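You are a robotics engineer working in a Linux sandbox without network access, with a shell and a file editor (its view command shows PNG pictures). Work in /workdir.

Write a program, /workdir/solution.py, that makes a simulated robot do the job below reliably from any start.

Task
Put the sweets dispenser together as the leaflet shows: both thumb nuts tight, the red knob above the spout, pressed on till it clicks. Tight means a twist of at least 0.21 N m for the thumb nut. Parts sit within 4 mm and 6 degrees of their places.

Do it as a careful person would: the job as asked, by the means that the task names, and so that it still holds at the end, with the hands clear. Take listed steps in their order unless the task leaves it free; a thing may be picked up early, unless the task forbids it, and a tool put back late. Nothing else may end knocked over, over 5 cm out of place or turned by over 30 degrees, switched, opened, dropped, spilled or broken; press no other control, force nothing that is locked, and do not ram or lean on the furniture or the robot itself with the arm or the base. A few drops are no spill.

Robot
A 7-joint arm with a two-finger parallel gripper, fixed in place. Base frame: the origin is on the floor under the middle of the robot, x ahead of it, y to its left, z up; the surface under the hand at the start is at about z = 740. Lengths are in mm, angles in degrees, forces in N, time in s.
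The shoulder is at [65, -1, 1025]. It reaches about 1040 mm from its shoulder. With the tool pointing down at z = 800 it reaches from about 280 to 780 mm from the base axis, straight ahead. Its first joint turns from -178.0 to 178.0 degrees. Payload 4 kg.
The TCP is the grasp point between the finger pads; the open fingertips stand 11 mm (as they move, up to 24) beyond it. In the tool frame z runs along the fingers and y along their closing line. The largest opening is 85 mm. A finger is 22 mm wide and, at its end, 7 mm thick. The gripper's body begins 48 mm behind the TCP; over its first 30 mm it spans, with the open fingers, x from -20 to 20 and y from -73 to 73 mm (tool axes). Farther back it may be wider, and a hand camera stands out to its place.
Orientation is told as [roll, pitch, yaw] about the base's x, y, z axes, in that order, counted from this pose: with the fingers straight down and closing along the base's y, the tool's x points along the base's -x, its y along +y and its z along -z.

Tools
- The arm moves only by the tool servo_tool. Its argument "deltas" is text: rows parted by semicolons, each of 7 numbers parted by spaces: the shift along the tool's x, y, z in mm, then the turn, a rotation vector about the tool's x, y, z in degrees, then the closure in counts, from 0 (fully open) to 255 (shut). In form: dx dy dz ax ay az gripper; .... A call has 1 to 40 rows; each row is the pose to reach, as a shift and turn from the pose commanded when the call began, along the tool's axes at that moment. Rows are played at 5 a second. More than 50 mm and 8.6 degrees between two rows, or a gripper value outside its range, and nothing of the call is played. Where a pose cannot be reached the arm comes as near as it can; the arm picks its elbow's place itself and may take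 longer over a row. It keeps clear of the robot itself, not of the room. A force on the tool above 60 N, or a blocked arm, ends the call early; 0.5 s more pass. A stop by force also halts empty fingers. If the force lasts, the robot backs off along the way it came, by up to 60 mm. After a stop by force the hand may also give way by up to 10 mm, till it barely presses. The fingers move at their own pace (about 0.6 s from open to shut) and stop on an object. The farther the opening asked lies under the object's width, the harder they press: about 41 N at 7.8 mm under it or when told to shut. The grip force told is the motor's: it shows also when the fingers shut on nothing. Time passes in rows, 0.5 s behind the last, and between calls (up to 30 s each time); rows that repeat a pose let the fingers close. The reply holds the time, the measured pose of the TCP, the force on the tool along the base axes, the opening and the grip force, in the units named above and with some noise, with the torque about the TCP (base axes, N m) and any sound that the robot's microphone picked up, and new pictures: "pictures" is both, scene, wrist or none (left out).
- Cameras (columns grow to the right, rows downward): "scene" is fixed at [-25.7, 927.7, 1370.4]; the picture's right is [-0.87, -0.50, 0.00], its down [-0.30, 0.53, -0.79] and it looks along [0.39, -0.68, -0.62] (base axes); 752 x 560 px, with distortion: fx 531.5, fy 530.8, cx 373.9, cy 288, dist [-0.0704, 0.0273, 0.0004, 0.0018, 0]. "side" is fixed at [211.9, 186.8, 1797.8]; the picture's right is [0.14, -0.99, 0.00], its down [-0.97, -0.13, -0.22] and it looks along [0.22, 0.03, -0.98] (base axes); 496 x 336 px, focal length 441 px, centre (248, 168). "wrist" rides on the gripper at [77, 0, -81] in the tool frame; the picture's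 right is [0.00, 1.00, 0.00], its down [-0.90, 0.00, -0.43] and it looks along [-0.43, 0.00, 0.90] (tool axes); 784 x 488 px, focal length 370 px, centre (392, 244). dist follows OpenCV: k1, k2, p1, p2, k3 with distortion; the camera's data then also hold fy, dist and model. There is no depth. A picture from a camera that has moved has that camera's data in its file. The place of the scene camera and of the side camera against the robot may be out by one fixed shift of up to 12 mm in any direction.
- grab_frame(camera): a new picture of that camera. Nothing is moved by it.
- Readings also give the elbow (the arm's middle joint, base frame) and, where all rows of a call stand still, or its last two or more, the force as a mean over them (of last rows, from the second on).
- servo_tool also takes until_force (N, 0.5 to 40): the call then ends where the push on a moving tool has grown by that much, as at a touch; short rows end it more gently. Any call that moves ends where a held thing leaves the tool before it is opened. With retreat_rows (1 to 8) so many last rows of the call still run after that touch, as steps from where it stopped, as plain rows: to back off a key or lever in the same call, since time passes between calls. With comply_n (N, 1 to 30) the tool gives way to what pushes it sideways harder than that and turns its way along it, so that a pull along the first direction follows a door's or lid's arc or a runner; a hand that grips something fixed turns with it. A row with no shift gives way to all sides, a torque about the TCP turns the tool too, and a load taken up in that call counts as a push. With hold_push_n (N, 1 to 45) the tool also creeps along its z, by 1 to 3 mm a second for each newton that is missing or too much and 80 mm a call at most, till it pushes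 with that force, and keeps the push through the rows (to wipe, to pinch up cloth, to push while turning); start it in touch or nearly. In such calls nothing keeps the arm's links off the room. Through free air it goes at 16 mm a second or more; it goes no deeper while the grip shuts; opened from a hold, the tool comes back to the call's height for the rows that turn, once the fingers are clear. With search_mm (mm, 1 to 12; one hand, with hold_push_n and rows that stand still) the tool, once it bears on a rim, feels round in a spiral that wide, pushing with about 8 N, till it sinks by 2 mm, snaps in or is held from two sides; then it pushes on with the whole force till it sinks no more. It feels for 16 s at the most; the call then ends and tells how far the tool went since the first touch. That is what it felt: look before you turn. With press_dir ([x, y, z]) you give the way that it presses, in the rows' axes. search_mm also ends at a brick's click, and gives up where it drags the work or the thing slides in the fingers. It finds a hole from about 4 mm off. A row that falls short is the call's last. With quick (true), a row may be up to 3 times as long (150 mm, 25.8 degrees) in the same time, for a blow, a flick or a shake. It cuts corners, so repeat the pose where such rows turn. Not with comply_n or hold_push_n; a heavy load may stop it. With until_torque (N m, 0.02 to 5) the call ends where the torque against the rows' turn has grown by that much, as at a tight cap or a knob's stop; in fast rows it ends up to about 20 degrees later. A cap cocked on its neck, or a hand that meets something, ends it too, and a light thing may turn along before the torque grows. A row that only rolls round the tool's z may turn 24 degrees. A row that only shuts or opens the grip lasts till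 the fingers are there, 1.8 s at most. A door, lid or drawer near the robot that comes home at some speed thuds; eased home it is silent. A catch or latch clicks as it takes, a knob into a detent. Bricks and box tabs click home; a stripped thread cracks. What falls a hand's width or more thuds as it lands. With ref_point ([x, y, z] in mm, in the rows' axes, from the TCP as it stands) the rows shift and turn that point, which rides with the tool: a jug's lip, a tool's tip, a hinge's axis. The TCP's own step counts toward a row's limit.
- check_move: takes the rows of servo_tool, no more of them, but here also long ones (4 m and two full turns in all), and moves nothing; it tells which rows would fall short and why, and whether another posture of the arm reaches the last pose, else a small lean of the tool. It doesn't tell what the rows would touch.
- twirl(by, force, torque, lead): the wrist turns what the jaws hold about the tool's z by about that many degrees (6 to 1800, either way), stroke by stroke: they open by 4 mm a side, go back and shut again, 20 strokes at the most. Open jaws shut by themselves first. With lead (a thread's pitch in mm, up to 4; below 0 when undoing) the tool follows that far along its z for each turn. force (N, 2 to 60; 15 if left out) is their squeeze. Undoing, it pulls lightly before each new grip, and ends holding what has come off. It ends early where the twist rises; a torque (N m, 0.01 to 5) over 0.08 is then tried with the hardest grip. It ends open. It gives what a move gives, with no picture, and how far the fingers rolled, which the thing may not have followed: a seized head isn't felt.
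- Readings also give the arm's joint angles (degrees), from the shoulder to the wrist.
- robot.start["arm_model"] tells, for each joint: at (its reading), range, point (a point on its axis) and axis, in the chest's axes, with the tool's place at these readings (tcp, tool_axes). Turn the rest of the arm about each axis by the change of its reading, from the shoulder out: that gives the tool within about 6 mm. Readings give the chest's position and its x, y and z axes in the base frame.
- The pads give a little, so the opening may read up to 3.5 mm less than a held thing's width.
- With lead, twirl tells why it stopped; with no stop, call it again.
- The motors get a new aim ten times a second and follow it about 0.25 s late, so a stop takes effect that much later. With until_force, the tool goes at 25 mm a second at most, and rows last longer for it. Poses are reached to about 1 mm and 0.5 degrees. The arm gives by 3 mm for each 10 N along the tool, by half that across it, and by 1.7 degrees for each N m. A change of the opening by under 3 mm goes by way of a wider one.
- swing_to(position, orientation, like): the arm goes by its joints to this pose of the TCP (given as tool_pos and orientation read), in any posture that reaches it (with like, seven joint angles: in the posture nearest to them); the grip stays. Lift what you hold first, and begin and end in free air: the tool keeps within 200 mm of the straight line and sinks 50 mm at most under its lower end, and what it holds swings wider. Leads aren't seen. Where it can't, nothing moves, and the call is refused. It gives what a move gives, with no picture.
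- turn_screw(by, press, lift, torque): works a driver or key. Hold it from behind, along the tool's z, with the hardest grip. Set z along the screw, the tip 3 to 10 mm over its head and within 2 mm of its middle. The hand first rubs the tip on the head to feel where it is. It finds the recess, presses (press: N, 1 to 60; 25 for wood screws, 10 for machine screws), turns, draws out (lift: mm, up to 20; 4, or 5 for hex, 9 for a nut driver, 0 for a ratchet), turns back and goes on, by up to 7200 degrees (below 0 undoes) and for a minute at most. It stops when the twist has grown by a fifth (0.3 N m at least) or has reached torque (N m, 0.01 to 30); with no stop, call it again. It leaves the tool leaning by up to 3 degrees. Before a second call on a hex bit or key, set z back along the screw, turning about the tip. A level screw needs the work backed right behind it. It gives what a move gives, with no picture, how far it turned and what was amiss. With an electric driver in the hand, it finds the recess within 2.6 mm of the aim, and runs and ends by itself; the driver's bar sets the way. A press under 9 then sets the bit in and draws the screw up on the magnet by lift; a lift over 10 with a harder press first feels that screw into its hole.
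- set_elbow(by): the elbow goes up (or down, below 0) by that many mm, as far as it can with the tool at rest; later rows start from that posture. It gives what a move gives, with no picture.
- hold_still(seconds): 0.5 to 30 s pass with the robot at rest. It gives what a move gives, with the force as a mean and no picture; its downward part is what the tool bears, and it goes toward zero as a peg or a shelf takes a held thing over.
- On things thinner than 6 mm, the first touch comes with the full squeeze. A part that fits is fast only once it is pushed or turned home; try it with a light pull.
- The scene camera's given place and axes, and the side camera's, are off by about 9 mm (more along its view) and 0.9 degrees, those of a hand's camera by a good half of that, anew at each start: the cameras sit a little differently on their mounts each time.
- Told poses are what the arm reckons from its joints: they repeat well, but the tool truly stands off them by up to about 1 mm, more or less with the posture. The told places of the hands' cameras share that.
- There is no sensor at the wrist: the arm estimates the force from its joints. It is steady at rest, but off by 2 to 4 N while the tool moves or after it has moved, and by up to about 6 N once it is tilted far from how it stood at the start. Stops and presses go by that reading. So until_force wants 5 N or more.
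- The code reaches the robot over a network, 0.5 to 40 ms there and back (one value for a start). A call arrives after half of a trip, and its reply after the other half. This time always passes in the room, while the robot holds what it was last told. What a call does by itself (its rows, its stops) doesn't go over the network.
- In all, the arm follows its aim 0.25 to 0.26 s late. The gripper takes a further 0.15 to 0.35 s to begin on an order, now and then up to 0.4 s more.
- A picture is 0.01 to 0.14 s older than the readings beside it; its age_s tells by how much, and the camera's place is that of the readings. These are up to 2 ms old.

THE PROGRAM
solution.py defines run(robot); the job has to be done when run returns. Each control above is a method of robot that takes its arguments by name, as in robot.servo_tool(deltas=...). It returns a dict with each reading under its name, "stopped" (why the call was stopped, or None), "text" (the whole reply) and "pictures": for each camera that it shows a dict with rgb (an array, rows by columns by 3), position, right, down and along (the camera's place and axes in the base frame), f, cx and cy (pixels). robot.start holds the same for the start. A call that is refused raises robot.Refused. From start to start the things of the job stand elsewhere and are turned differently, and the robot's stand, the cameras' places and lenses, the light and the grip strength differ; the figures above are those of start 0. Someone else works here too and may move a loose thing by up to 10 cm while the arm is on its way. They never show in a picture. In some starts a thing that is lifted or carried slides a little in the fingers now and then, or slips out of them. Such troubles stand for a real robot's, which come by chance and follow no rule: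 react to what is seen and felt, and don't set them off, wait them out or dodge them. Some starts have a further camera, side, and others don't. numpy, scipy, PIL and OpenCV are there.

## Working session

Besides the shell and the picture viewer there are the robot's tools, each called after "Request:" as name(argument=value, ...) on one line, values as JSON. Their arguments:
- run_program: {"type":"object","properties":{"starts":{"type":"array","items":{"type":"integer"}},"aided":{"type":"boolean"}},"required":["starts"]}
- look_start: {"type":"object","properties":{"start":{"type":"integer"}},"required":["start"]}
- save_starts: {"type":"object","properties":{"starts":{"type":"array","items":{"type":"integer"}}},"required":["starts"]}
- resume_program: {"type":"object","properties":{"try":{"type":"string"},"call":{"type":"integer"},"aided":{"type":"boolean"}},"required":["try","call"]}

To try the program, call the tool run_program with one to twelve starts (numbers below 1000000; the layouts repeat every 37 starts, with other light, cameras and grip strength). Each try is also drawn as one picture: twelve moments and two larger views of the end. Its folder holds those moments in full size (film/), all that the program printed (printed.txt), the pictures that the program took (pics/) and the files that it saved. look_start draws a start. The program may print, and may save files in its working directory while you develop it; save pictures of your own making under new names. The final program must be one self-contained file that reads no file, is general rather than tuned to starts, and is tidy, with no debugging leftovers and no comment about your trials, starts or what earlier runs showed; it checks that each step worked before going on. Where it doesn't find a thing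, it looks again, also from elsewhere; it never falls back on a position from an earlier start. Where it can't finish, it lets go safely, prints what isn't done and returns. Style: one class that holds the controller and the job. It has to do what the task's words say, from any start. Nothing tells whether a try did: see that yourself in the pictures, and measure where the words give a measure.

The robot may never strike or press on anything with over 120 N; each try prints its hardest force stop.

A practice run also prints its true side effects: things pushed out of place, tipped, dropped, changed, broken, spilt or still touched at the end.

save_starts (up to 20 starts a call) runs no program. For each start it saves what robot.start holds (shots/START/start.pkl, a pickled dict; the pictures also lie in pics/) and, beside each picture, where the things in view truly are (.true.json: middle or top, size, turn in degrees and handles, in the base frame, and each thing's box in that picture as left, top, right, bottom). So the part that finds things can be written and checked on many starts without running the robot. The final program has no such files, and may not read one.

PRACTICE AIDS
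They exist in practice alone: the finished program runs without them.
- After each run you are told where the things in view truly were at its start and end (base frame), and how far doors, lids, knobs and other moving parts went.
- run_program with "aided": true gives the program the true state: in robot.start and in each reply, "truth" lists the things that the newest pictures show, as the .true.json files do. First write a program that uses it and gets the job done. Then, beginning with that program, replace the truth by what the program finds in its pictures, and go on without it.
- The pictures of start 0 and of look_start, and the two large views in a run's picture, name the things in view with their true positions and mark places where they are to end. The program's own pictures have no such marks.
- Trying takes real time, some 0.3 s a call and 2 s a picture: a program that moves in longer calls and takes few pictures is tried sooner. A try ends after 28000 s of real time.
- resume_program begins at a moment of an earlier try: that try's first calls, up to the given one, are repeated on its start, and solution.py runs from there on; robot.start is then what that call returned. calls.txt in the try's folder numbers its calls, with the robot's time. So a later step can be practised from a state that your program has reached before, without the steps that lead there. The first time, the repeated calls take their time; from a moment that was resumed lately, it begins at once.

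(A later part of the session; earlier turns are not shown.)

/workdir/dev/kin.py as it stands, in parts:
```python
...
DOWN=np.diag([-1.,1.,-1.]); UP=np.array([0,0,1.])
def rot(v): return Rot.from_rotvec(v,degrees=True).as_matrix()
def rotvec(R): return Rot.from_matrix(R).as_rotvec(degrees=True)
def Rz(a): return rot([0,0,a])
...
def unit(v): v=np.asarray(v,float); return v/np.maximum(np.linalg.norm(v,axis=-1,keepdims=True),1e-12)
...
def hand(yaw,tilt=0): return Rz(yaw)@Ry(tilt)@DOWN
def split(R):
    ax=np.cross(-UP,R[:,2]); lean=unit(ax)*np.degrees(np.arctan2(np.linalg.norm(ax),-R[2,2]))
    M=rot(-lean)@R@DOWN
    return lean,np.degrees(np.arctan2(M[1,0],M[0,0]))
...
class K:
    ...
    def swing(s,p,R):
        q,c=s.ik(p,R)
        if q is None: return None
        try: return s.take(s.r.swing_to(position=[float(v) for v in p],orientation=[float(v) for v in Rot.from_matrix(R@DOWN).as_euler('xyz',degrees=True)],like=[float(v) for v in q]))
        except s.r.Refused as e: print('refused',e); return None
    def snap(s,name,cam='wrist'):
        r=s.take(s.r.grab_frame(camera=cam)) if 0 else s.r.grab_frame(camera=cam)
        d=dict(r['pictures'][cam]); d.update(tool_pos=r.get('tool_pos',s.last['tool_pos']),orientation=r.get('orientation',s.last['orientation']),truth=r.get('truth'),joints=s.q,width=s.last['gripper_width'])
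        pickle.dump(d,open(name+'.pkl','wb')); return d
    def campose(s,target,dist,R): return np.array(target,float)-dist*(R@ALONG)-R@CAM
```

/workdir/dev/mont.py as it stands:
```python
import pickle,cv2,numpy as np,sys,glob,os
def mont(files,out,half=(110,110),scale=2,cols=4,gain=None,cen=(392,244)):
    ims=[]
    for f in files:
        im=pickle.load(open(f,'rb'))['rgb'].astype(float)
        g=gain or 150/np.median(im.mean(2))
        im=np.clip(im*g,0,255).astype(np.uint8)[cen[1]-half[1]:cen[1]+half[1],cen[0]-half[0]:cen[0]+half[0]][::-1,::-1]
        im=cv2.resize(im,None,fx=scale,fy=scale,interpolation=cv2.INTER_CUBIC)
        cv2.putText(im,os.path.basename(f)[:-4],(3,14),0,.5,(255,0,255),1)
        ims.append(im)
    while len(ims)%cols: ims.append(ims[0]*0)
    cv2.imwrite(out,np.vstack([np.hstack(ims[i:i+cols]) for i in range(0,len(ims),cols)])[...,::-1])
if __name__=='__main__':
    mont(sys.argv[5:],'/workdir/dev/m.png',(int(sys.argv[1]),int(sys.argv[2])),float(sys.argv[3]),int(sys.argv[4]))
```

View /workdir/dev/m.png

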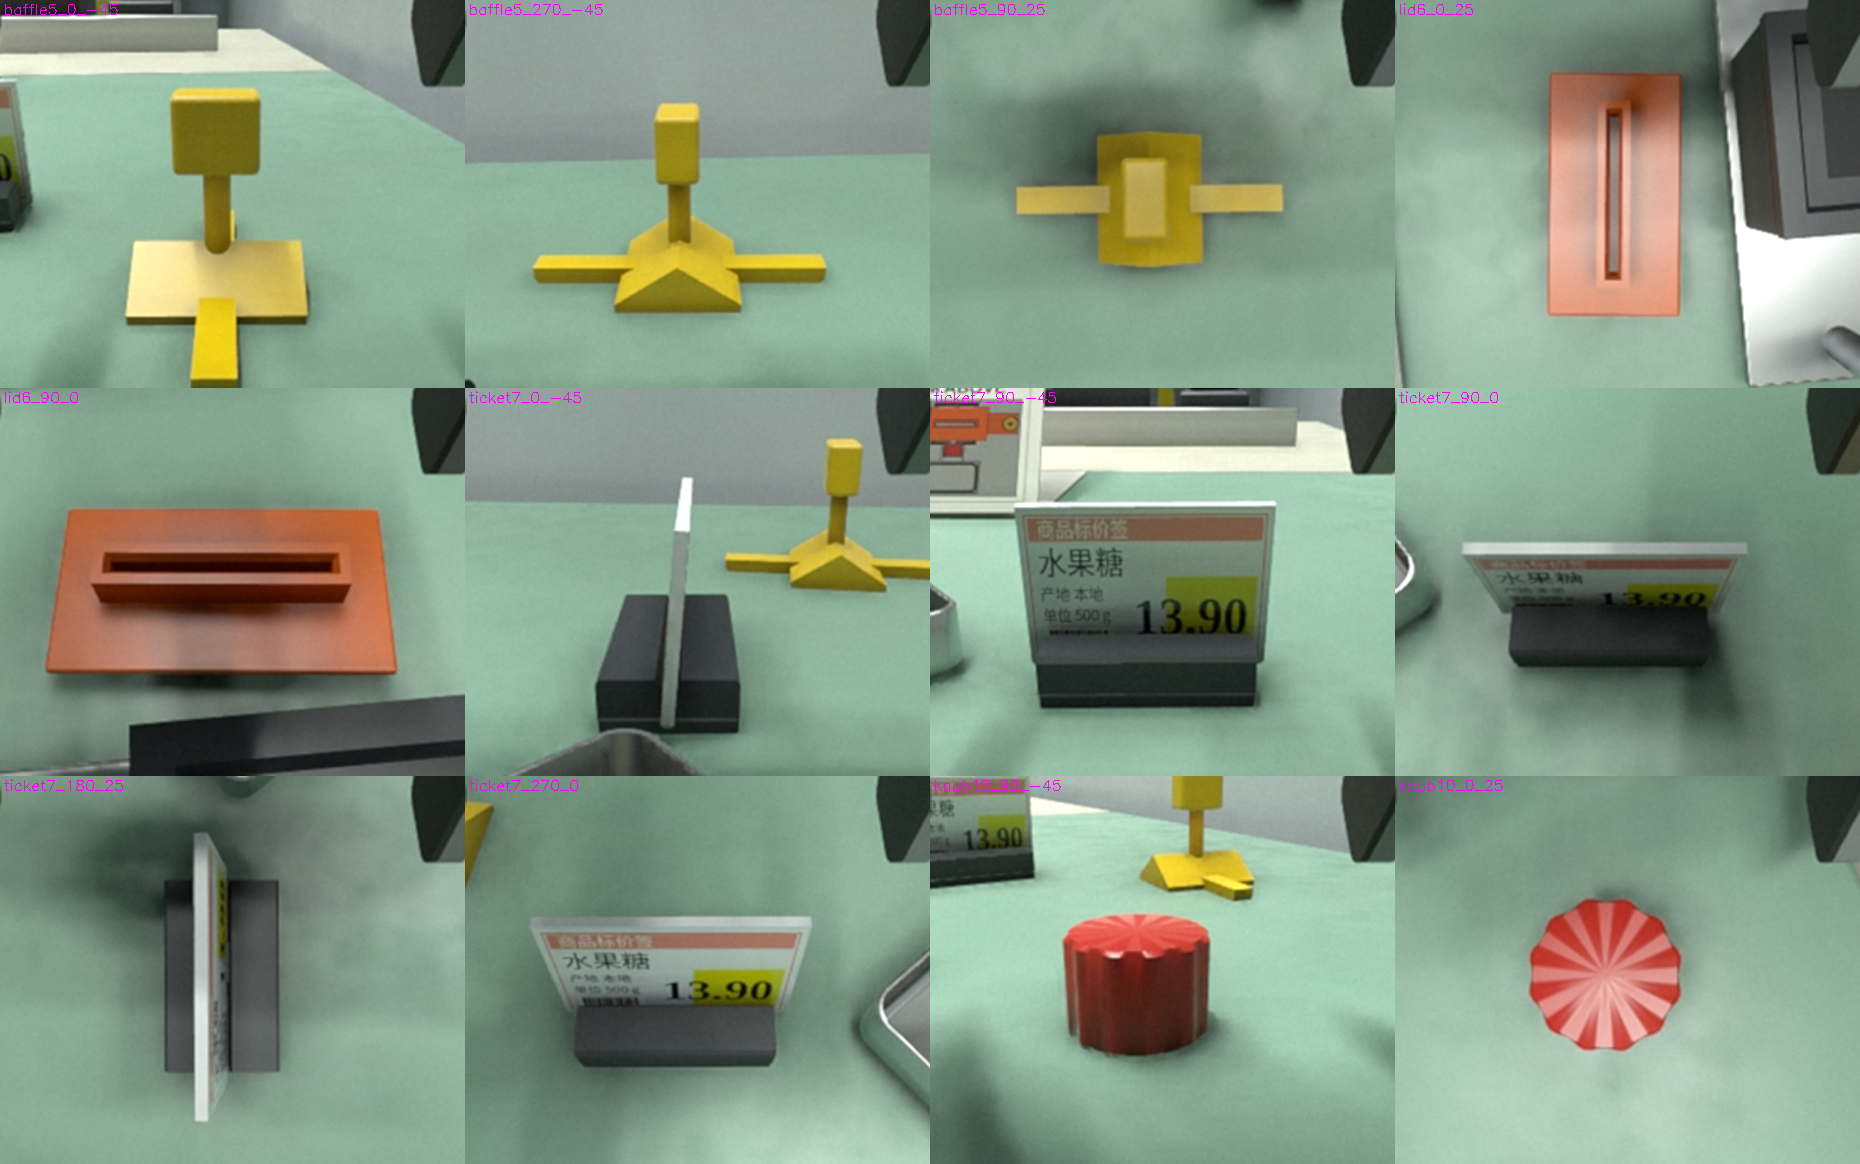

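```bash
cd /workdir
cat > dev/vis.py <<'E'
import math, numpy as np, cv2
from scipy.spatial import ConvexHull
from kin import rot,rotvec,Rz,Ry,unit,wrap,UP,DOWN,Rot

def box(x0,x1,y0,y1,z0,z1):
    return np.array([[x,y,z] for x in (x0,x1) for y in (y0,y1) for z in (z0,z1)],float)
def prism(outline,lo,hi,axis=2):
    return np.vstack([np.insert(np.array(outline,float),axis,h,axis=1) for h in (lo,hi)])
def circle(r,x=0,y=0,n=24):
    a=np.arange(n)*2*np.pi/n
    return np.c_[x+r*np.cos(a),y+r*np.sin(a)]
def frame(x,y,wall,z0,z1,cy=0):
    return [s+[0,cy,0] for s in (box(-x,x,-y,wall-y,z0,z1),box(-x,x,y-wall,y,z0,z1),box(-x,wall-x,-y,y,z0,z1),box(x-wall,x,-y,y,z0,z1))]
def both(*solids,axis=0):
    return [s*np.where(np.arange(3)==axis,k,1) for s in solids for k in (1,-1)]
def bodies(solids):
    planes=[np.unique(ConvexHull(s).equations.round(5),axis=0) for s in solids]
    return np.vstack(planes),np.cumsum([0]+[len(p) for p in planes[:-1]])
def depth(body,P):
    return np.maximum.reduceat(P@body[0][:,:3].T+body[0][:,3],body[1],axis=1).min(1)
def hidden(body,P,eye):
    planes,first=body
    a=P@planes[:,:3].T+planes[:,3]; b=planes[:,:3]@eye+planes[:,3]
    t=a/np.where(np.abs(a-b)<1e-9,1e-9,a-b)
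    enter=np.maximum.reduceat(np.where(a>0,np.where(b>0,2,t),0),first,axis=1)
    leave=np.minimum.reduceat(np.where((a<=0)&(b>0),t,1),first,axis=1)
    return (enter<leave).any(1)
def model(solids,lines=(),blank=(),gap=2.5):
    body=bodies(list(solids)+list(blank)); rows=[]; k=0
    for s in solids:
        h=ConvexHull(s)
        for i,(tri,near) in enumerate(zip(h.simplices,h.neighbors)):
            for j in range(3):
                n1,n2=h.equations[i,:3],h.equations[near[j],:3]
                if near[j]>i and n1@n2<.9999:
                    a,b=s[np.delete(tri,j)]; n=max(1,round(np.linalg.norm(b-a)/gap)); k+=1
                    rows+=[np.r_[a+(b-a)*(m+.5)/n,unit(b-a),n1,n2,k] for m in range(n)]
    rows=np.array(rows); P,T,N1,N2=np.split(rows[:,:12],4,axis=1); ids=rows[:,12]
    a=(np.arange(24)+.37)*np.pi/12
    ring=np.cos(a)[:,None,None]*N1+np.sin(a)[:,None,None]*np.cross(T,N1)
    free=np.array([depth(body,P+.2*r)>1e-3 for r in ring])
    smooth=(N1*N2).sum(1)>.93
    keep=free.any(0)&(smooth|(np.abs(free.sum(0)-12)>1))
    keep[np.setdiff1d(np.arange(len(P)),np.unique(P.round(1),axis=0,return_index=True)[1])]=False
    out=unit((ring*free[...,None]).sum(0))
    m=dict(P=P[keep],T=T[keep],out=out[keep],N1=(N1*smooth[:,None])[keep],N2=(N2*smooth[:,None])[keep],ids=ids[keep],body=body)
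    for line in lines:
        for a,b in zip(line,np.roll(line,1,0)):
            n=max(1,round(np.linalg.norm(b-a)/gap)); k+=1
            for key,v in dict(P=a+(b-a)*(np.arange(n)[:,None]+.5)/n,T=np.tile(unit(b-a),(n,1)),out=np.tile(UP,(n,1)),N1=np.zeros((n,3)),N2=np.zeros((n,3)),ids=np.full(n,k)).items():
                m[key]=np.concatenate([m[key],v])
    return m
def flat(outline,z): return np.insert(np.array(outline,float),2,z,axis=1)
def rect(x,y,cy=0): return np.array([[-x,-y],[x,-y],[x,y],[-x,y]])+[0,cy]
def pose(p=(0,0,0),R=np.eye(3)):
    M=np.eye(4); M[:3,:3]=R; M[:3,3]=p; return M
def apply(M,P): return np.asarray(P,float)@M[:3,:3].T+M[:3,3]
inv=np.linalg.inv
def project(v,P):
    X=apply(inv(v['cam']),P); return X[...,:2]/np.maximum(X[...,2:],1)*v['f']+v['c']
def sample(im,uv):
    u=uv.reshape(len(uv),-1,2).astype(np.float32)
    return cv2.remap(im,u,None,cv2.INTER_LINEAR,borderMode=cv2.BORDER_REPLICATE).reshape(uv.shape[:-1]+im.shape[2:])
def seen(v,m,M,others=(),border=4):
    eye=apply(inv(M),v['cam'][:3,3]); ray=eye-m['P']
    ok=((ray*m['N1']).sum(1)*(ray*m['N2']).sum(1)<=0)&(np.abs((unit(ray)*m['T']).sum(1))<.95)
    uv=project(v,apply(M,m['P'])); h,w=v['im'].shape[:2]
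    ok&=(uv>border).all(1)&(uv<[w-border,h-border]).all(1)&((apply(M,m['P'])-v['cam'][:3,3])@v['cam'][:3,2]>20)
    i=np.flatnonzero(ok); Q=m['P'][i]+.4*m['out'][i]
    ok=~hidden(m['body'],Q,eye)
    for body,N in others:
        ok&=~hidden(body,apply(inv(N)@M,Q),apply(inv(N),v['cam'][:3,3]))
    return i[ok]
def match(v,P,T,reach):
    uv=project(v,P); t=unit(project(v,P+T*.1)-uv); n=t[:,::-1]*[1,-1]
    s=np.arange(-reach-1.5,reach+1.6,.5)
    prof=sum(sample(v['im'],uv[:,None]+s[:,None]*n[:,None]+k*t[:,None]) for k in (-1.5,0,1.5))/3
    g=np.linalg.norm(prof[:,2:]-prof[:,:-2],axis=2); s=s[1:-1]
    peak=(g[:,1:-1]>=g[:,:-2])&(g[:,1:-1]>g[:,2:])
    score=peak*np.minimum(g[:,1:-1],30)*np.exp(-.5*(s[1:-1]/(.6*reach))**2)
    k=score.argmax(1)+1; r=np.arange(len(P)); a,b,c=g[r,k-1],g[r,k],g[r,k+1]
    off=s[k]+.25*(a-c)/np.minimum(a-2*b+c,-1e-6)
    weight=np.clip((b-3)/12,0,1)*(score.max(1)>0)
    X=apply(inv(v['cam']),P); nf=n*v['f']
    grad=(np.c_[nf,-(nf*X[:,:2]).sum(1)/X[:,2]]/X[:,2:])@v['cam'][:3,:3].T
    return np.where(weight>0,off,0),weight,grad
def mkview(d,mount=np.eye(4)):
    U,_,V=np.linalg.svd(np.c_[d['right'],d['down'],d['along']])
    told=pose(d['position'],U@V)
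    v=dict(told=told,cam=told@mount,f=np.array([d['f'],d.get('fy',d['f'])]),c=np.array([d['cx'],d['cy']])-.5,rgb=d['rgb'])
    im=d['rgb'].astype(np.float32); im*=130/np.median(im.mean(2)); v['im']=cv2.GaussianBlur(im,(0,0),.7)
    if 'tool_pos' in d: v['tool']=pose(d['tool_pos'],Rot.from_euler('xyz',d['orientation'],degrees=True).as_matrix()@DOWN)
    return v
def overlay(v,items,scale=3,crop=True,flip=True):
    im=cv2.resize(np.clip(v['rgb']*(150/np.median(v['rgb'])),0,255).astype(np.uint8),None,fx=scale,fy=scale,interpolation=cv2.INTER_CUBIC); al=[]
    for m,M in items:
        uv=(project(v,apply(M,m['P'][seen(v,m,M)]))+.5)*scale-.5; al.append(uv)
        for u in uv: cv2.circle(im,tuple(np.round(u*16).astype(int)),14,(255,0,255),-1,cv2.LINE_AA,4)
    if crop:
        al=np.vstack(al); a=np.maximum(al.min(0)-25,0).astype(int); b=(al.max(0)+25).astype(int); im=im[a[1]:b[1],a[0]:b[0]]
    return im[::-1,::-1] if flip else im
def sheet(ims,out,W=1900):
    rows=[[]]
    for im in ims:
        if sum(i.shape[1] for i in rows[-1])+im.shape[1]>W and rows[-1]: rows.append([])
        rows[-1].append(im)
    R=[]
    for r in rows:
        h=max(i.shape[0] for i in r); x=np.hstack([np.pad(i,((0,h-i.shape[0]),(0,0),(0,0))) for i in r]); R.append(x)
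    w=max(r.shape[1] for r in R)
    cv2.imwrite(out,np.vstack([np.pad(r,((0,0),(0,w-r.shape[1]),(0,0))) for r in R])[...,::-1])
E
cat > dev/tri.py <<'E'
import sys,pickle; sys.path.insert(0,'/workdir/dev')
from vis import *
R='/workdir/runs/008_start17/'
def V(n): return mkview(pickle.load(open(R+n+'.pkl','rb')))
# points picked on the montage (cell origin, flipped, 1.3x, half 240x200)
def px(x,y,col,row): x-=624*col; y-=520*row; return np.array([392+240-(x+.5)/1.3-.5,244+200-(y+.5)/1.3-.5])
cells={'stand11_0_25':(0,0),'stand11_0_-45':(1,0),'stand11_180_-45':(2,0),'stand11_90_0':(0,1),'stand11_45_-20':(1,1),'stand11_315_-20':(2,1)}
vs={k:V(k) for k in cells}
a,b,c,d,e,f=cells
pts={'plate FL':{a:(437,435),d:(108,963),b:(1129,484)},
'plate FR':{a:(437,91),d:(504,964),e:(1147,826),f:(1784,875),c:(1343,489)} if 0 else {a:(437,91),d:(504,964),e:(1147,826),c:(1343,489)},
'block FL':{a:(298,337),d:(230,768),e:(866,797)},
'block FR':{a:(296,186),d:(379,768),e:(972,722)},
'block BL':{a:(141,337),d:(238,648),e:(780,733)},
'block BR':{a:(142,185),d:(372,648),e:(882,678)},
'pocket BL':{a:(158,322),d:(251,659)},
'pocket FR':{a:(279,201),d:(362,752)},
'frame FL':{a:(435,339),d:(218,958),e:(977,996)},
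'frame FR':{a:(435,187),d:(392,958),e:(1091,875)},
'frame BL':{a:(342,339),d:(225,855),e:(895,921)},
'post L':{a:(196,489),b:(804,210),e:(678,746)},
'stud L':{a:(192,503),b:(800,182),e:(669,731)},
'post R':{a:(198,33),c:(1663,211),e:(990,600)},
'spout L':{d:(270,845),e:(937,861),b:(968,309)},
}
S=pose([476,-80,740],Rz(-90))
for n,o in pts.items():
    A=0;B=0
    for k,p in o.items():
        v=vs[k]; u=(px(*p,*cells[k])-v['c'])/v['f']; dd=unit(v['cam'][:3,:3]@np.r_[u,1]); Pm=np.eye(3)-np.outer(dd,dd); A=A+Pm; B=B+Pm@v['cam'][:3,3]
    print(n,np.round(apply(inv(S),np.linalg.solve(A,B)),1))
E
python3 dev/tri.py
```

```text
plate FL [-114.6  -84.     8.2]
plate FR [113.5 -86.1   6.9]
block FL [-40.5   5.9  79.2]
block FR [37.4  6.7 81.1]
block BL [-41.6  88.3  74.5]
block BR [38.7 89.4 74.1]
pocket BL [-35.   83.1  68.4]
pocket FR [30.5 18.2 68.5]
frame FL [-51.1 -81.4  13. ]
frame FR [ 48.3 -81.4  12. ]
frame BL [-52.1 -21.    9.8]
post L [-97.8  49.1 123.1]
stud L [-98.7  48.5 132.9]
post R [ 94.7  45.  123.8]
spout L [-22.8 -23.6  43.8]
```

```bash
cd /workdir && cat > dev/geo.py <<'E'
import sys,pickle,glob; sys.path.insert(0,'/workdir/dev')
from vis import *
from scipy.spatial import cKDTree
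def step(M,d): return pose(M[:3,3]+d[:3],rot(np.degrees(d[3:]))@M[:3,:3])
def joint(items,mount,reaches,fitcam=True,lens=False,fixed=(),verbose=True,lensv=None):
    """items: dict(build,dims,M,views,free(6 sigmas),tool)"""
    lensv=np.zeros(3) if lensv is None else lensv
    for reach in reaches:
        cols=9; J=[];r=[];W=[]; 
        for it in items:
            it['c0']=cols; it['keys']=[k for k in it['dims'] if k not in fixed and reach<=3]; cols+=6+len(it['keys'])
        prior=np.full(cols,1e-2); prior[:6]=[1e-3]*3+[1]*3 if fitcam else 1e12; prior[6:9]=1e-3 if lens else 1e12
        for it in items:
            m=it['m']=it['build'](**it['dims']); D=[]
            for k in it['keys']:
                m2=it['build'](**{**it['dims'],k:it['dims'][k]+.01}); dd,i=cKDTree(m2['P']).query(m['P']); D.append(np.where(dd[:,None]<.06,(m2['P'][i]-m['P'])/.01,0))
            prior[it['c0']:it['c0']+6]=np.where(np.array(it['free'])>0,1e-3,1e12); prior[it['c0']+6:it['c0']+6+len(D)]=2
            it['res']=[]
            for v in it['views']:
                v.setdefault('f0',v['f'].copy()); v.setdefault('cc0',v['c'].copy()); v['f']=v['f0']+lensv[0]; v['c']=v['cc0']+lensv[1:]
                v['cam']=v['told']@mount; B=v['tool'] if it.get('tool') else np.eye(4); M=B@it['M']
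                i=seen(v,m,M,[] if it.get('tool') else [(FING,v['tool'])]); P=apply(M,m['P'][i])
                if len(i)<3: continue
                off,w,g=match(v,P,m['T'][i]@M[:3,:3].T,reach)
                j=np.zeros((len(i),cols)); Rc=v['told'][:3,:3]
                j[:,:3]=-g@Rc; j[:,3:6]=-np.cross(P-v['cam'][:3,3],g)@Rc
                uv=project(v,P); t=unit(project(v,P+m['T'][i]@M[:3,:3].T*.1)-uv); n=t[:,::-1]*[1,-1]
                j[:,6]=((uv-v['c'])/v['f']*n).sum(1); j[:,7:9]=n
                c=it['c0']; j[:,c:c+3]=g@B[:3,:3]; j[:,c+3:c+6]=np.cross(P-M[:3,3],g)@B[:3,:3]
                for k,d in enumerate(D): j[:,c+6+k]=(g*(d[i]@M[:3,:3].T)).sum(1)
                J.append(j); r.append(off); W.append(w*it.get('w',1)); it['res'].append(np.median(np.abs(off[w>.3])) if (w>.3).any() else -1)
        J=np.vstack(J); r=np.concatenate(r); W=np.concatenate(W); x=np.zeros(cols)
        for _ in range(6):
            w=W/(1+((r-J@x)/(.25*reach))**2); x=np.linalg.solve((J*w[:,None]).T@J+np.diag(prior),J.T@(w*r))
        mount=step(mount,x[:6]); lensv=lensv+x[6:9]
        for it in items:
            c=it['c0']; it['M']=step(it['M'],x[c:c+6])
            for k,key in enumerate(it['keys']): it['dims'][key]+=x[c+6+k]
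    if verbose:
        print('mount',mount[:3,3].round(2),rotvec(mount[:3,:3]).round(2),'lens',lensv.round(2))
        for it in items: print(it['build'].__name__,it['M'][:3,3].round(1),rotvec(it['M'][:3,:3]).round(1),{k:round(float(x),1) for k,x in it['dims'].items()},'res',np.round(it['res'],2))
    return mount
FING=bodies(both(np.vstack([box(-13,13,40,53,5,14),box(-15,15,40,78,-50,-20)]),box(-22,22,0,78,-90,-35),axis=1))
def stand(px=115,y0=-131,y1=46,pz=8,b=40,bz=76,pk=30.5,pkz=70,fx=49.5,fy=29.5,fc=-99,fw=3,fz=12,sx=96,pr=8,pt=124,sr=3,st=136,bl=39,dk=20):
    return model([box(-px,px,y0,y1,0,pz),box(-bl,bl,-bl,bl,pz,pkz),*frame(b,b,b-pk,pkz,bz),*frame(fx,fy,fw,pz,fz,fc),*both(prism(circle(pr,sx),pz,pt),prism(circle(sr,sx),pt,st))],blank=[box(-22,22,-70,-38,35,62)],lines=[flat(rect(dk,dk),pkz)])
import inspect
def dims(f): return {k:float(p.default) for k,p in inspect.signature(f).parameters.items()}
def load(pat): return [dict(mkview(pickle.load(open(f,'rb'))),name=f) for f in sorted(glob.glob(pat))]
E
cat > dev/g1.py <<'E'
from geo import *
vs=load('/workdir/runs/008_start17/stand*.pkl')
it=dict(build=stand,dims=dims(stand),M=pose([476+42.5,-80,740],Rz(-90)),views=vs,free=[1,1,1,0,0,1])
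mount=joint([it],np.eye(4),[12,10,8,6,5,4,4,3,3,3,2,2,2],fixed=('px',))
print([v['name'].split('/')[-1] for v in vs])
sheet([overlay(vs[i],[(it['m'],it['M'])],2.2) for i in (2,0,9,10)],'m.png')
E
cd dev && time python3 g1.py
```

```text
mount [-5.6   1.3  -3.29] [0.15 0.06 0.03] lens [-0. -0. -0.]
stand [520.5 -81.1 738.9] [ -0.   0. -90.] {'px': 115.0, 'y0': -132.6, 'y1': 44.4, 'pz': 10.2, 'b': 40.6, 'bz': 79.6, 'pk': 31.9, 'pkz': 69.4, 'fx': 51.0, 'fy': 31.0, 'fc': -99.4, 'fw': 4.3, 'fz': 10.7, 'sx': 98.5, 'pr': 8.0, 'pt': 125.1, 'sr': 2.8, 'st': 136.2, 'bl': 40.0, 'dk': 20.2} res [0.33 0.42 0.34 0.37 0.38 0.42 0.42 0.34 0.3  0.29 0.46]
['stand11_0_-45.pkl', 'stand11_0_0.pkl', 'stand11_0_25.pkl', 'stand11_135_-20.pkl', 'stand11_180_-45.pkl', 'stand11_180_0.pkl', 'stand11_225_-20.pkl', 'stand11_270_0.pkl', 'stand11_315_-20.pkl', 'stand11_45_-20.pkl', 'stand11_90_0.pkl']
real	0m22.914s
user	0m43.044s
sys	0m1.776s
```

View /workdir/dev/m.png

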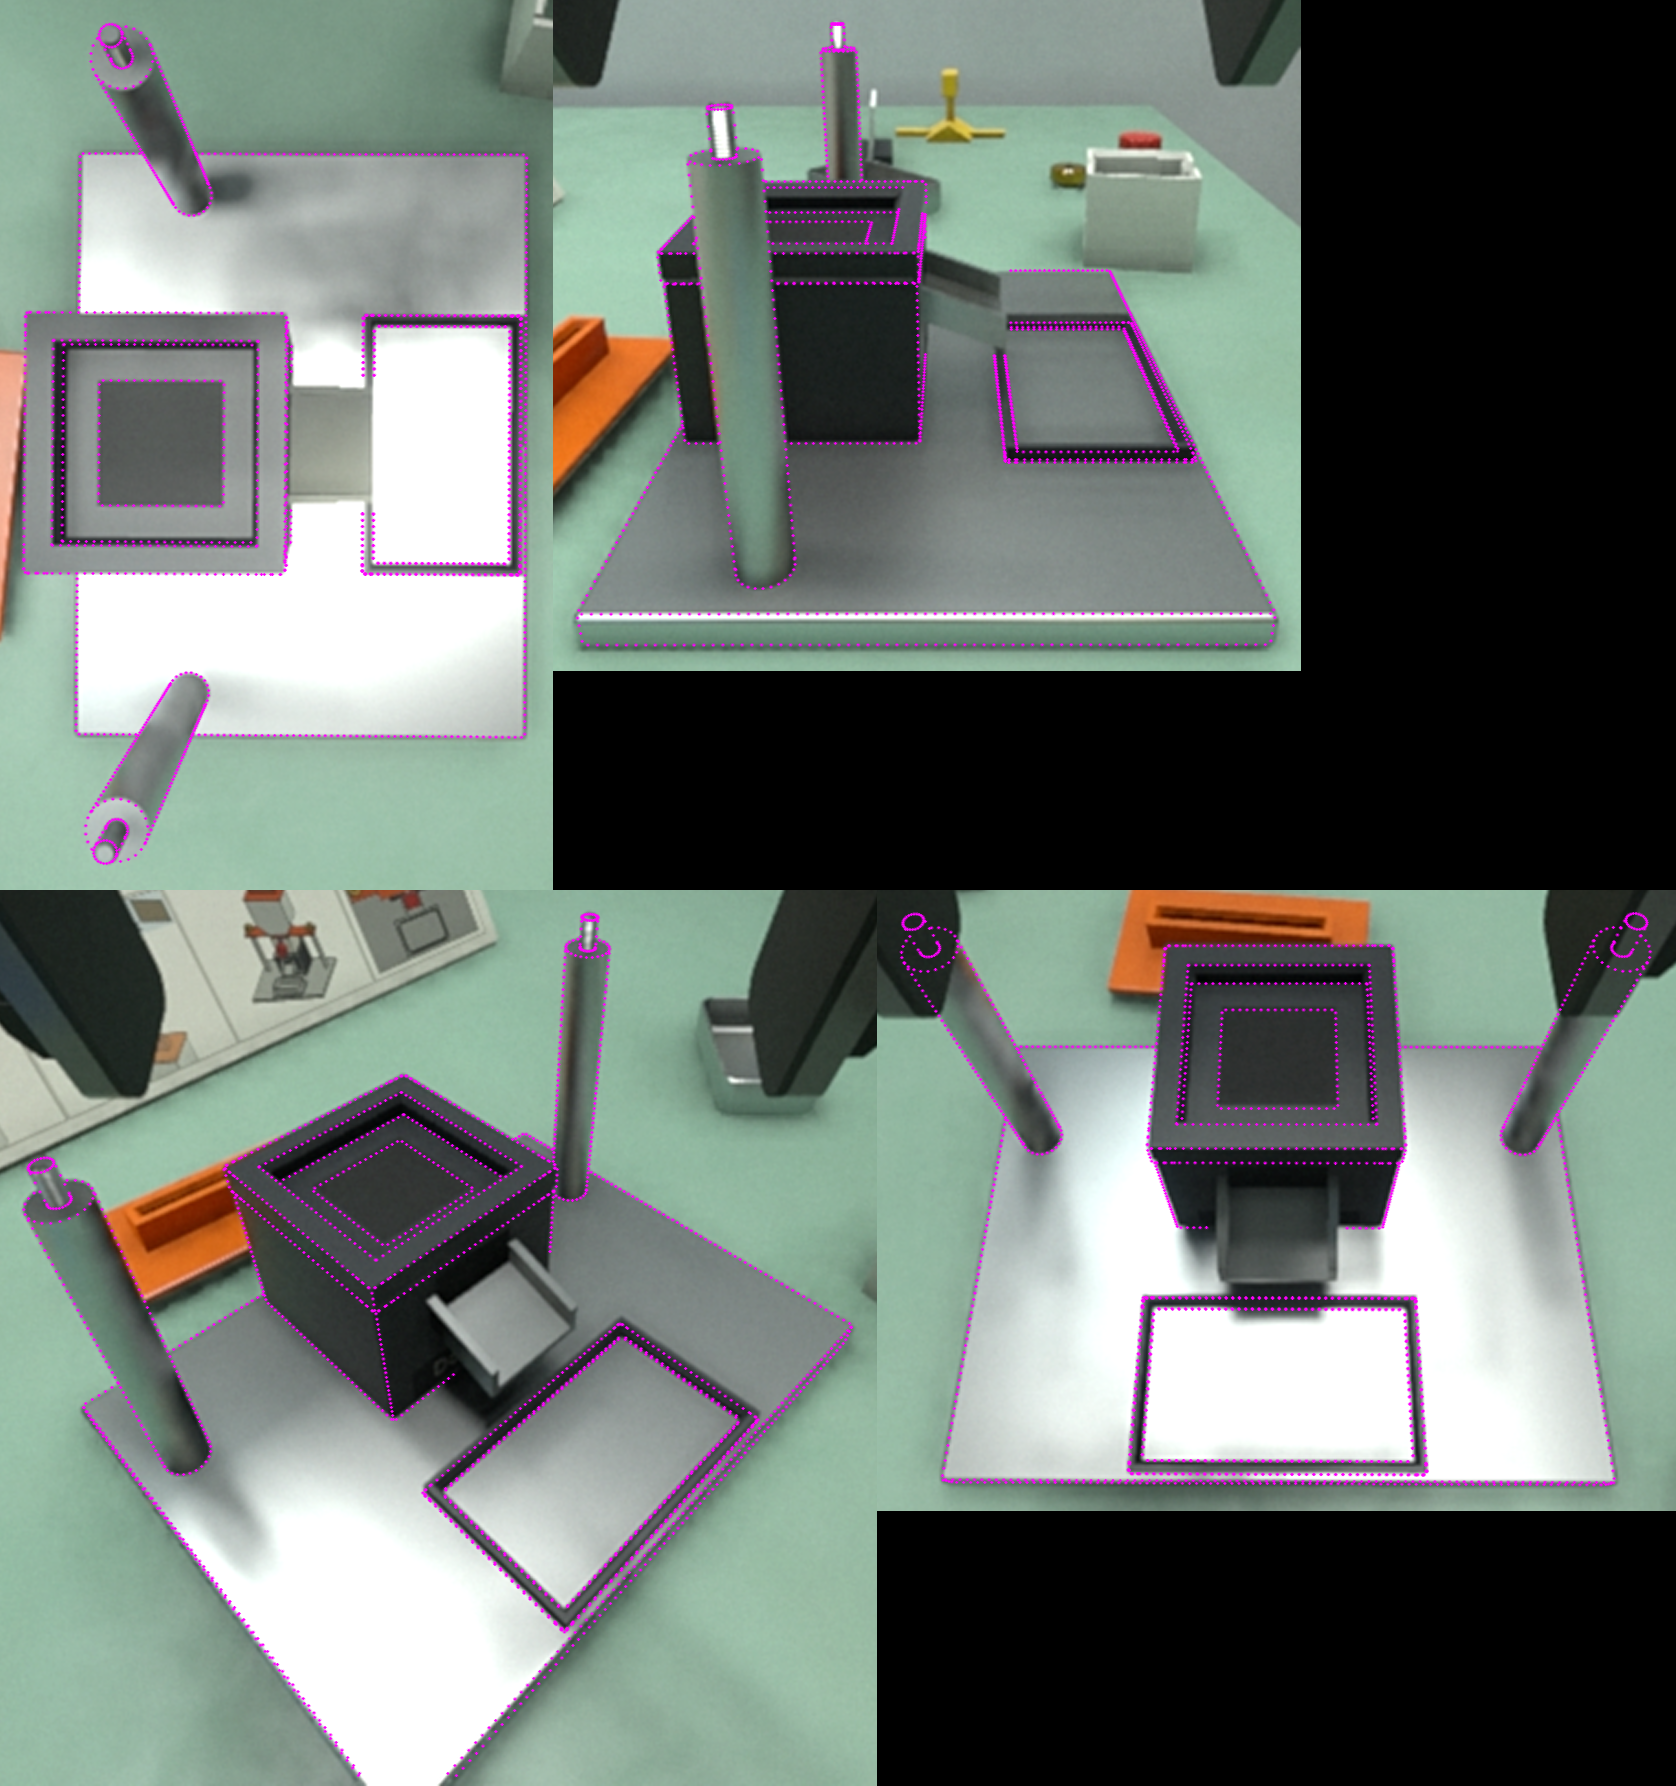

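```bash
cd /workdir && cat > dev/e4.py <<'E'
def run(robot):
    b=K(robot)
    T={t['name']:t for t in robot.start['truth']}
    t=T['dispenser stand']; c=np.array(t['centre'])
    for y,tl in ((0,20),(180,0),(270,0),(315,-20),(225,20),(135,0)):
        R=hand(t['yaw']+y,tl); p=b.campose(c,280,R)
        if b.swing(p,R): b.line(p,R,hold=3); b.snap('stand_%d_%d'%(y,tl))
    R=hand(180); b.swing(np.array([520,-150,1000.]),R); b.line([520,-150,900],R)
    for g in (0,40,80,120,160,200,255):
        b.g=g; b.line(b.p,hold=6); b.snap('fing_%03d'%g); print(g,b.last['gripper_width'],b.last['finger_force'])
    b.g=0
    cam=robot.start['pictures']['scene']
    p=cam['position']+cam['along']*520; p[2]=max(p[2],1080); print(p)
    az=np.degrees(np.arctan2(cam['along'][1],cam['along'][0]))
    for y in (0,90,180,270):
        if b.swing(p,hand(az+y)): b.line(p,hand(az+y),hold=3); b.snap('hand_%d'%y,'scene')
E
cat dev/kin.py dev/e4.py > solution.py
```

```text
(no output)
```

Request:
run_program(starts=[0], aided=true)

```text
start 0: the program ran to its end; ended at 100 s after 46 calls; force stops 0; side effects: none; picture: runs/009_start0/film.png
truly, at the start (base frame, mm): catch dish middle [351.0, 174.0, 751.0], turned -8.0 degrees; wheel housing middle [431.0, 518.0, 766.0], turned -65.0 degrees; paddle wheel middle [170.0, 634.0, 759.0], turned -57.0 degrees; sweets hopper middle [219.0, 467.0, 797.0], turned -133.0 degrees; hopper baffle middle [614.0, 132.0, 770.0], turned -2.0 degrees; hopper lid middle [558.0, 267.0, 754.0], turned -140.0 degrees; sweets ticket middle [657.0, 18.0, 770.0], turned -52.0 degrees; thumb nut middle [208.0, 301.0, 747.0], turned 92.0 degrees; thumb nut middle [536.0, 23.0, 747.0], turned 78.0 degrees; dispenser knob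 middle [750.0, 296.0, 752.0], turned -120.0 degrees; dispenser stand middle [393.0, 351.0, 808.0], turned -45.0 degrees
truly, at the end (base frame, mm): catch dish middle [351.0, 174.0, 751.0], turned -8.0 degrees; wheel housing middle [431.0, 518.0, 766.0], turned -65.0 degrees; paddle wheel middle [170.0, 634.0, 759.0], turned -57.0 degrees; sweets hopper middle [219.0, 467.0, 797.0], turned -133.0 degrees; hopper baffle middle [614.0, 132.0, 770.0], turned -2.0 degrees; hopper lid middle [558.0, 267.0, 754.0], turned -140.0 degrees; sweets ticket middle [657.0, 18.0, 770.0], turned -52.0 degrees; thumb nut middle [208.0, 301.0, 747.0], turned 92.0 degrees; thumb nut middle [536.0, 23.0, 747.0], turned 78.0 degrees; dispenser knob middle [750.0, 296.0, 752.0], turned -120.0 degrees; dispenser stand middle [393.0, 351.0, 808.0], turned -45.0 degrees
0 85.2 0.0
40 72.0 0.0
80 58.0 0.0
120 45.2 0.0
160 32.0 0.1
200 18.0 0.0
255 0.0 30.6
[ 177.36  571.76 1080.  ]
```

```bash
cd /workdir/dev && export OMP_NUM_THREADS=1 && cat > g2.py <<'E'
from geo import *
vs=load('/workdir/runs/009_start0/stand*.pkl')
d=dict(px=115,y0=-132.6,y1=44.4,pz=10,b=40.6,bz=79.6,pk=31.9,pkz=69.4,fx=50.5,fy=30.5,fc=-99.4,fw=3,fz=14,sx=98.5,pr=8,pt=125,sr=3,st=136,bl=40,dk=20)
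it=dict(build=stand,dims=d,M=pose(np.array([393,351,740])+Rz(-45)@[0,44,0],Rz(-45)),views=vs,free=[1,1,1,0,0,1])
mount=joint([it],np.eye(4),[12,10,8,6,5,4,4,3,3,2,2],fixed=('px',))
np.save('mount9.npy',mount)
def tip(w): return 11+math.sqrt(57.5**2-(37-(85-w)/2)**2)-44
ims=[]
for v,w in zip(load('/workdir/runs/009_start0/fing_*.pkl'),(85.2,72,58,45.2,32,18,0)):
    if w in(72,45.2,18): continue
    v['cam']=v['told']@mount
    m=model(both(box(-11,11,w/2,w/2+7,tip(w)-37.5,tip(w)),axis=1),gap=1.5)
    v['rgb']=(255*(v['rgb']/255)**.6)
    ims.append(overlay(v,[(m,v['tool'])],2,False,False)[540:,300:1260])
for v in load('/workdir/runs/009_start0/hand_*.pkl'):
    v['cam']=v['told']; u=project(v,v['tool'][:3,3]+[0,0,90]).astype(int)
    ims.append(cv2.resize(np.pad(v['rgb'],((200,200),(200,200),(0,0)))[u[1]+200-140:u[1]+200+120,u[0]+200-120:u[0]+200+120],None,fx=2,fy=2,interpolation=cv2.INTER_CUBIC))
sheet(ims,'m.png',1920)
E
python3 g2.py
```

```text
mount [ -2.89  -2.75 -13.76] [-0.68  0.03 -0.13] lens [-0.  0.  0.]
stand [422.6 381.2 742. ] [ -0.    0.  -45.1] {'px': 115.0, 'y0': -132.6, 'y1': 43.6, 'pz': 7.6, 'b': 40.6, 'bz': 76.8, 'pk': 32.0, 'pkz': 68.1, 'fx': 51.1, 'fy': 30.9, 'fc': -99.6, 'fw': 4.1, 'fz': 7.9, 'sx': 98.5, 'pr': 8.1, 'pt': 122.5, 'sr': 2.9, 'st': 133.5, 'bl': 40.1, 'dk': 20.2} res [0.27 0.21 0.27 0.29 0.35 0.32]
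```

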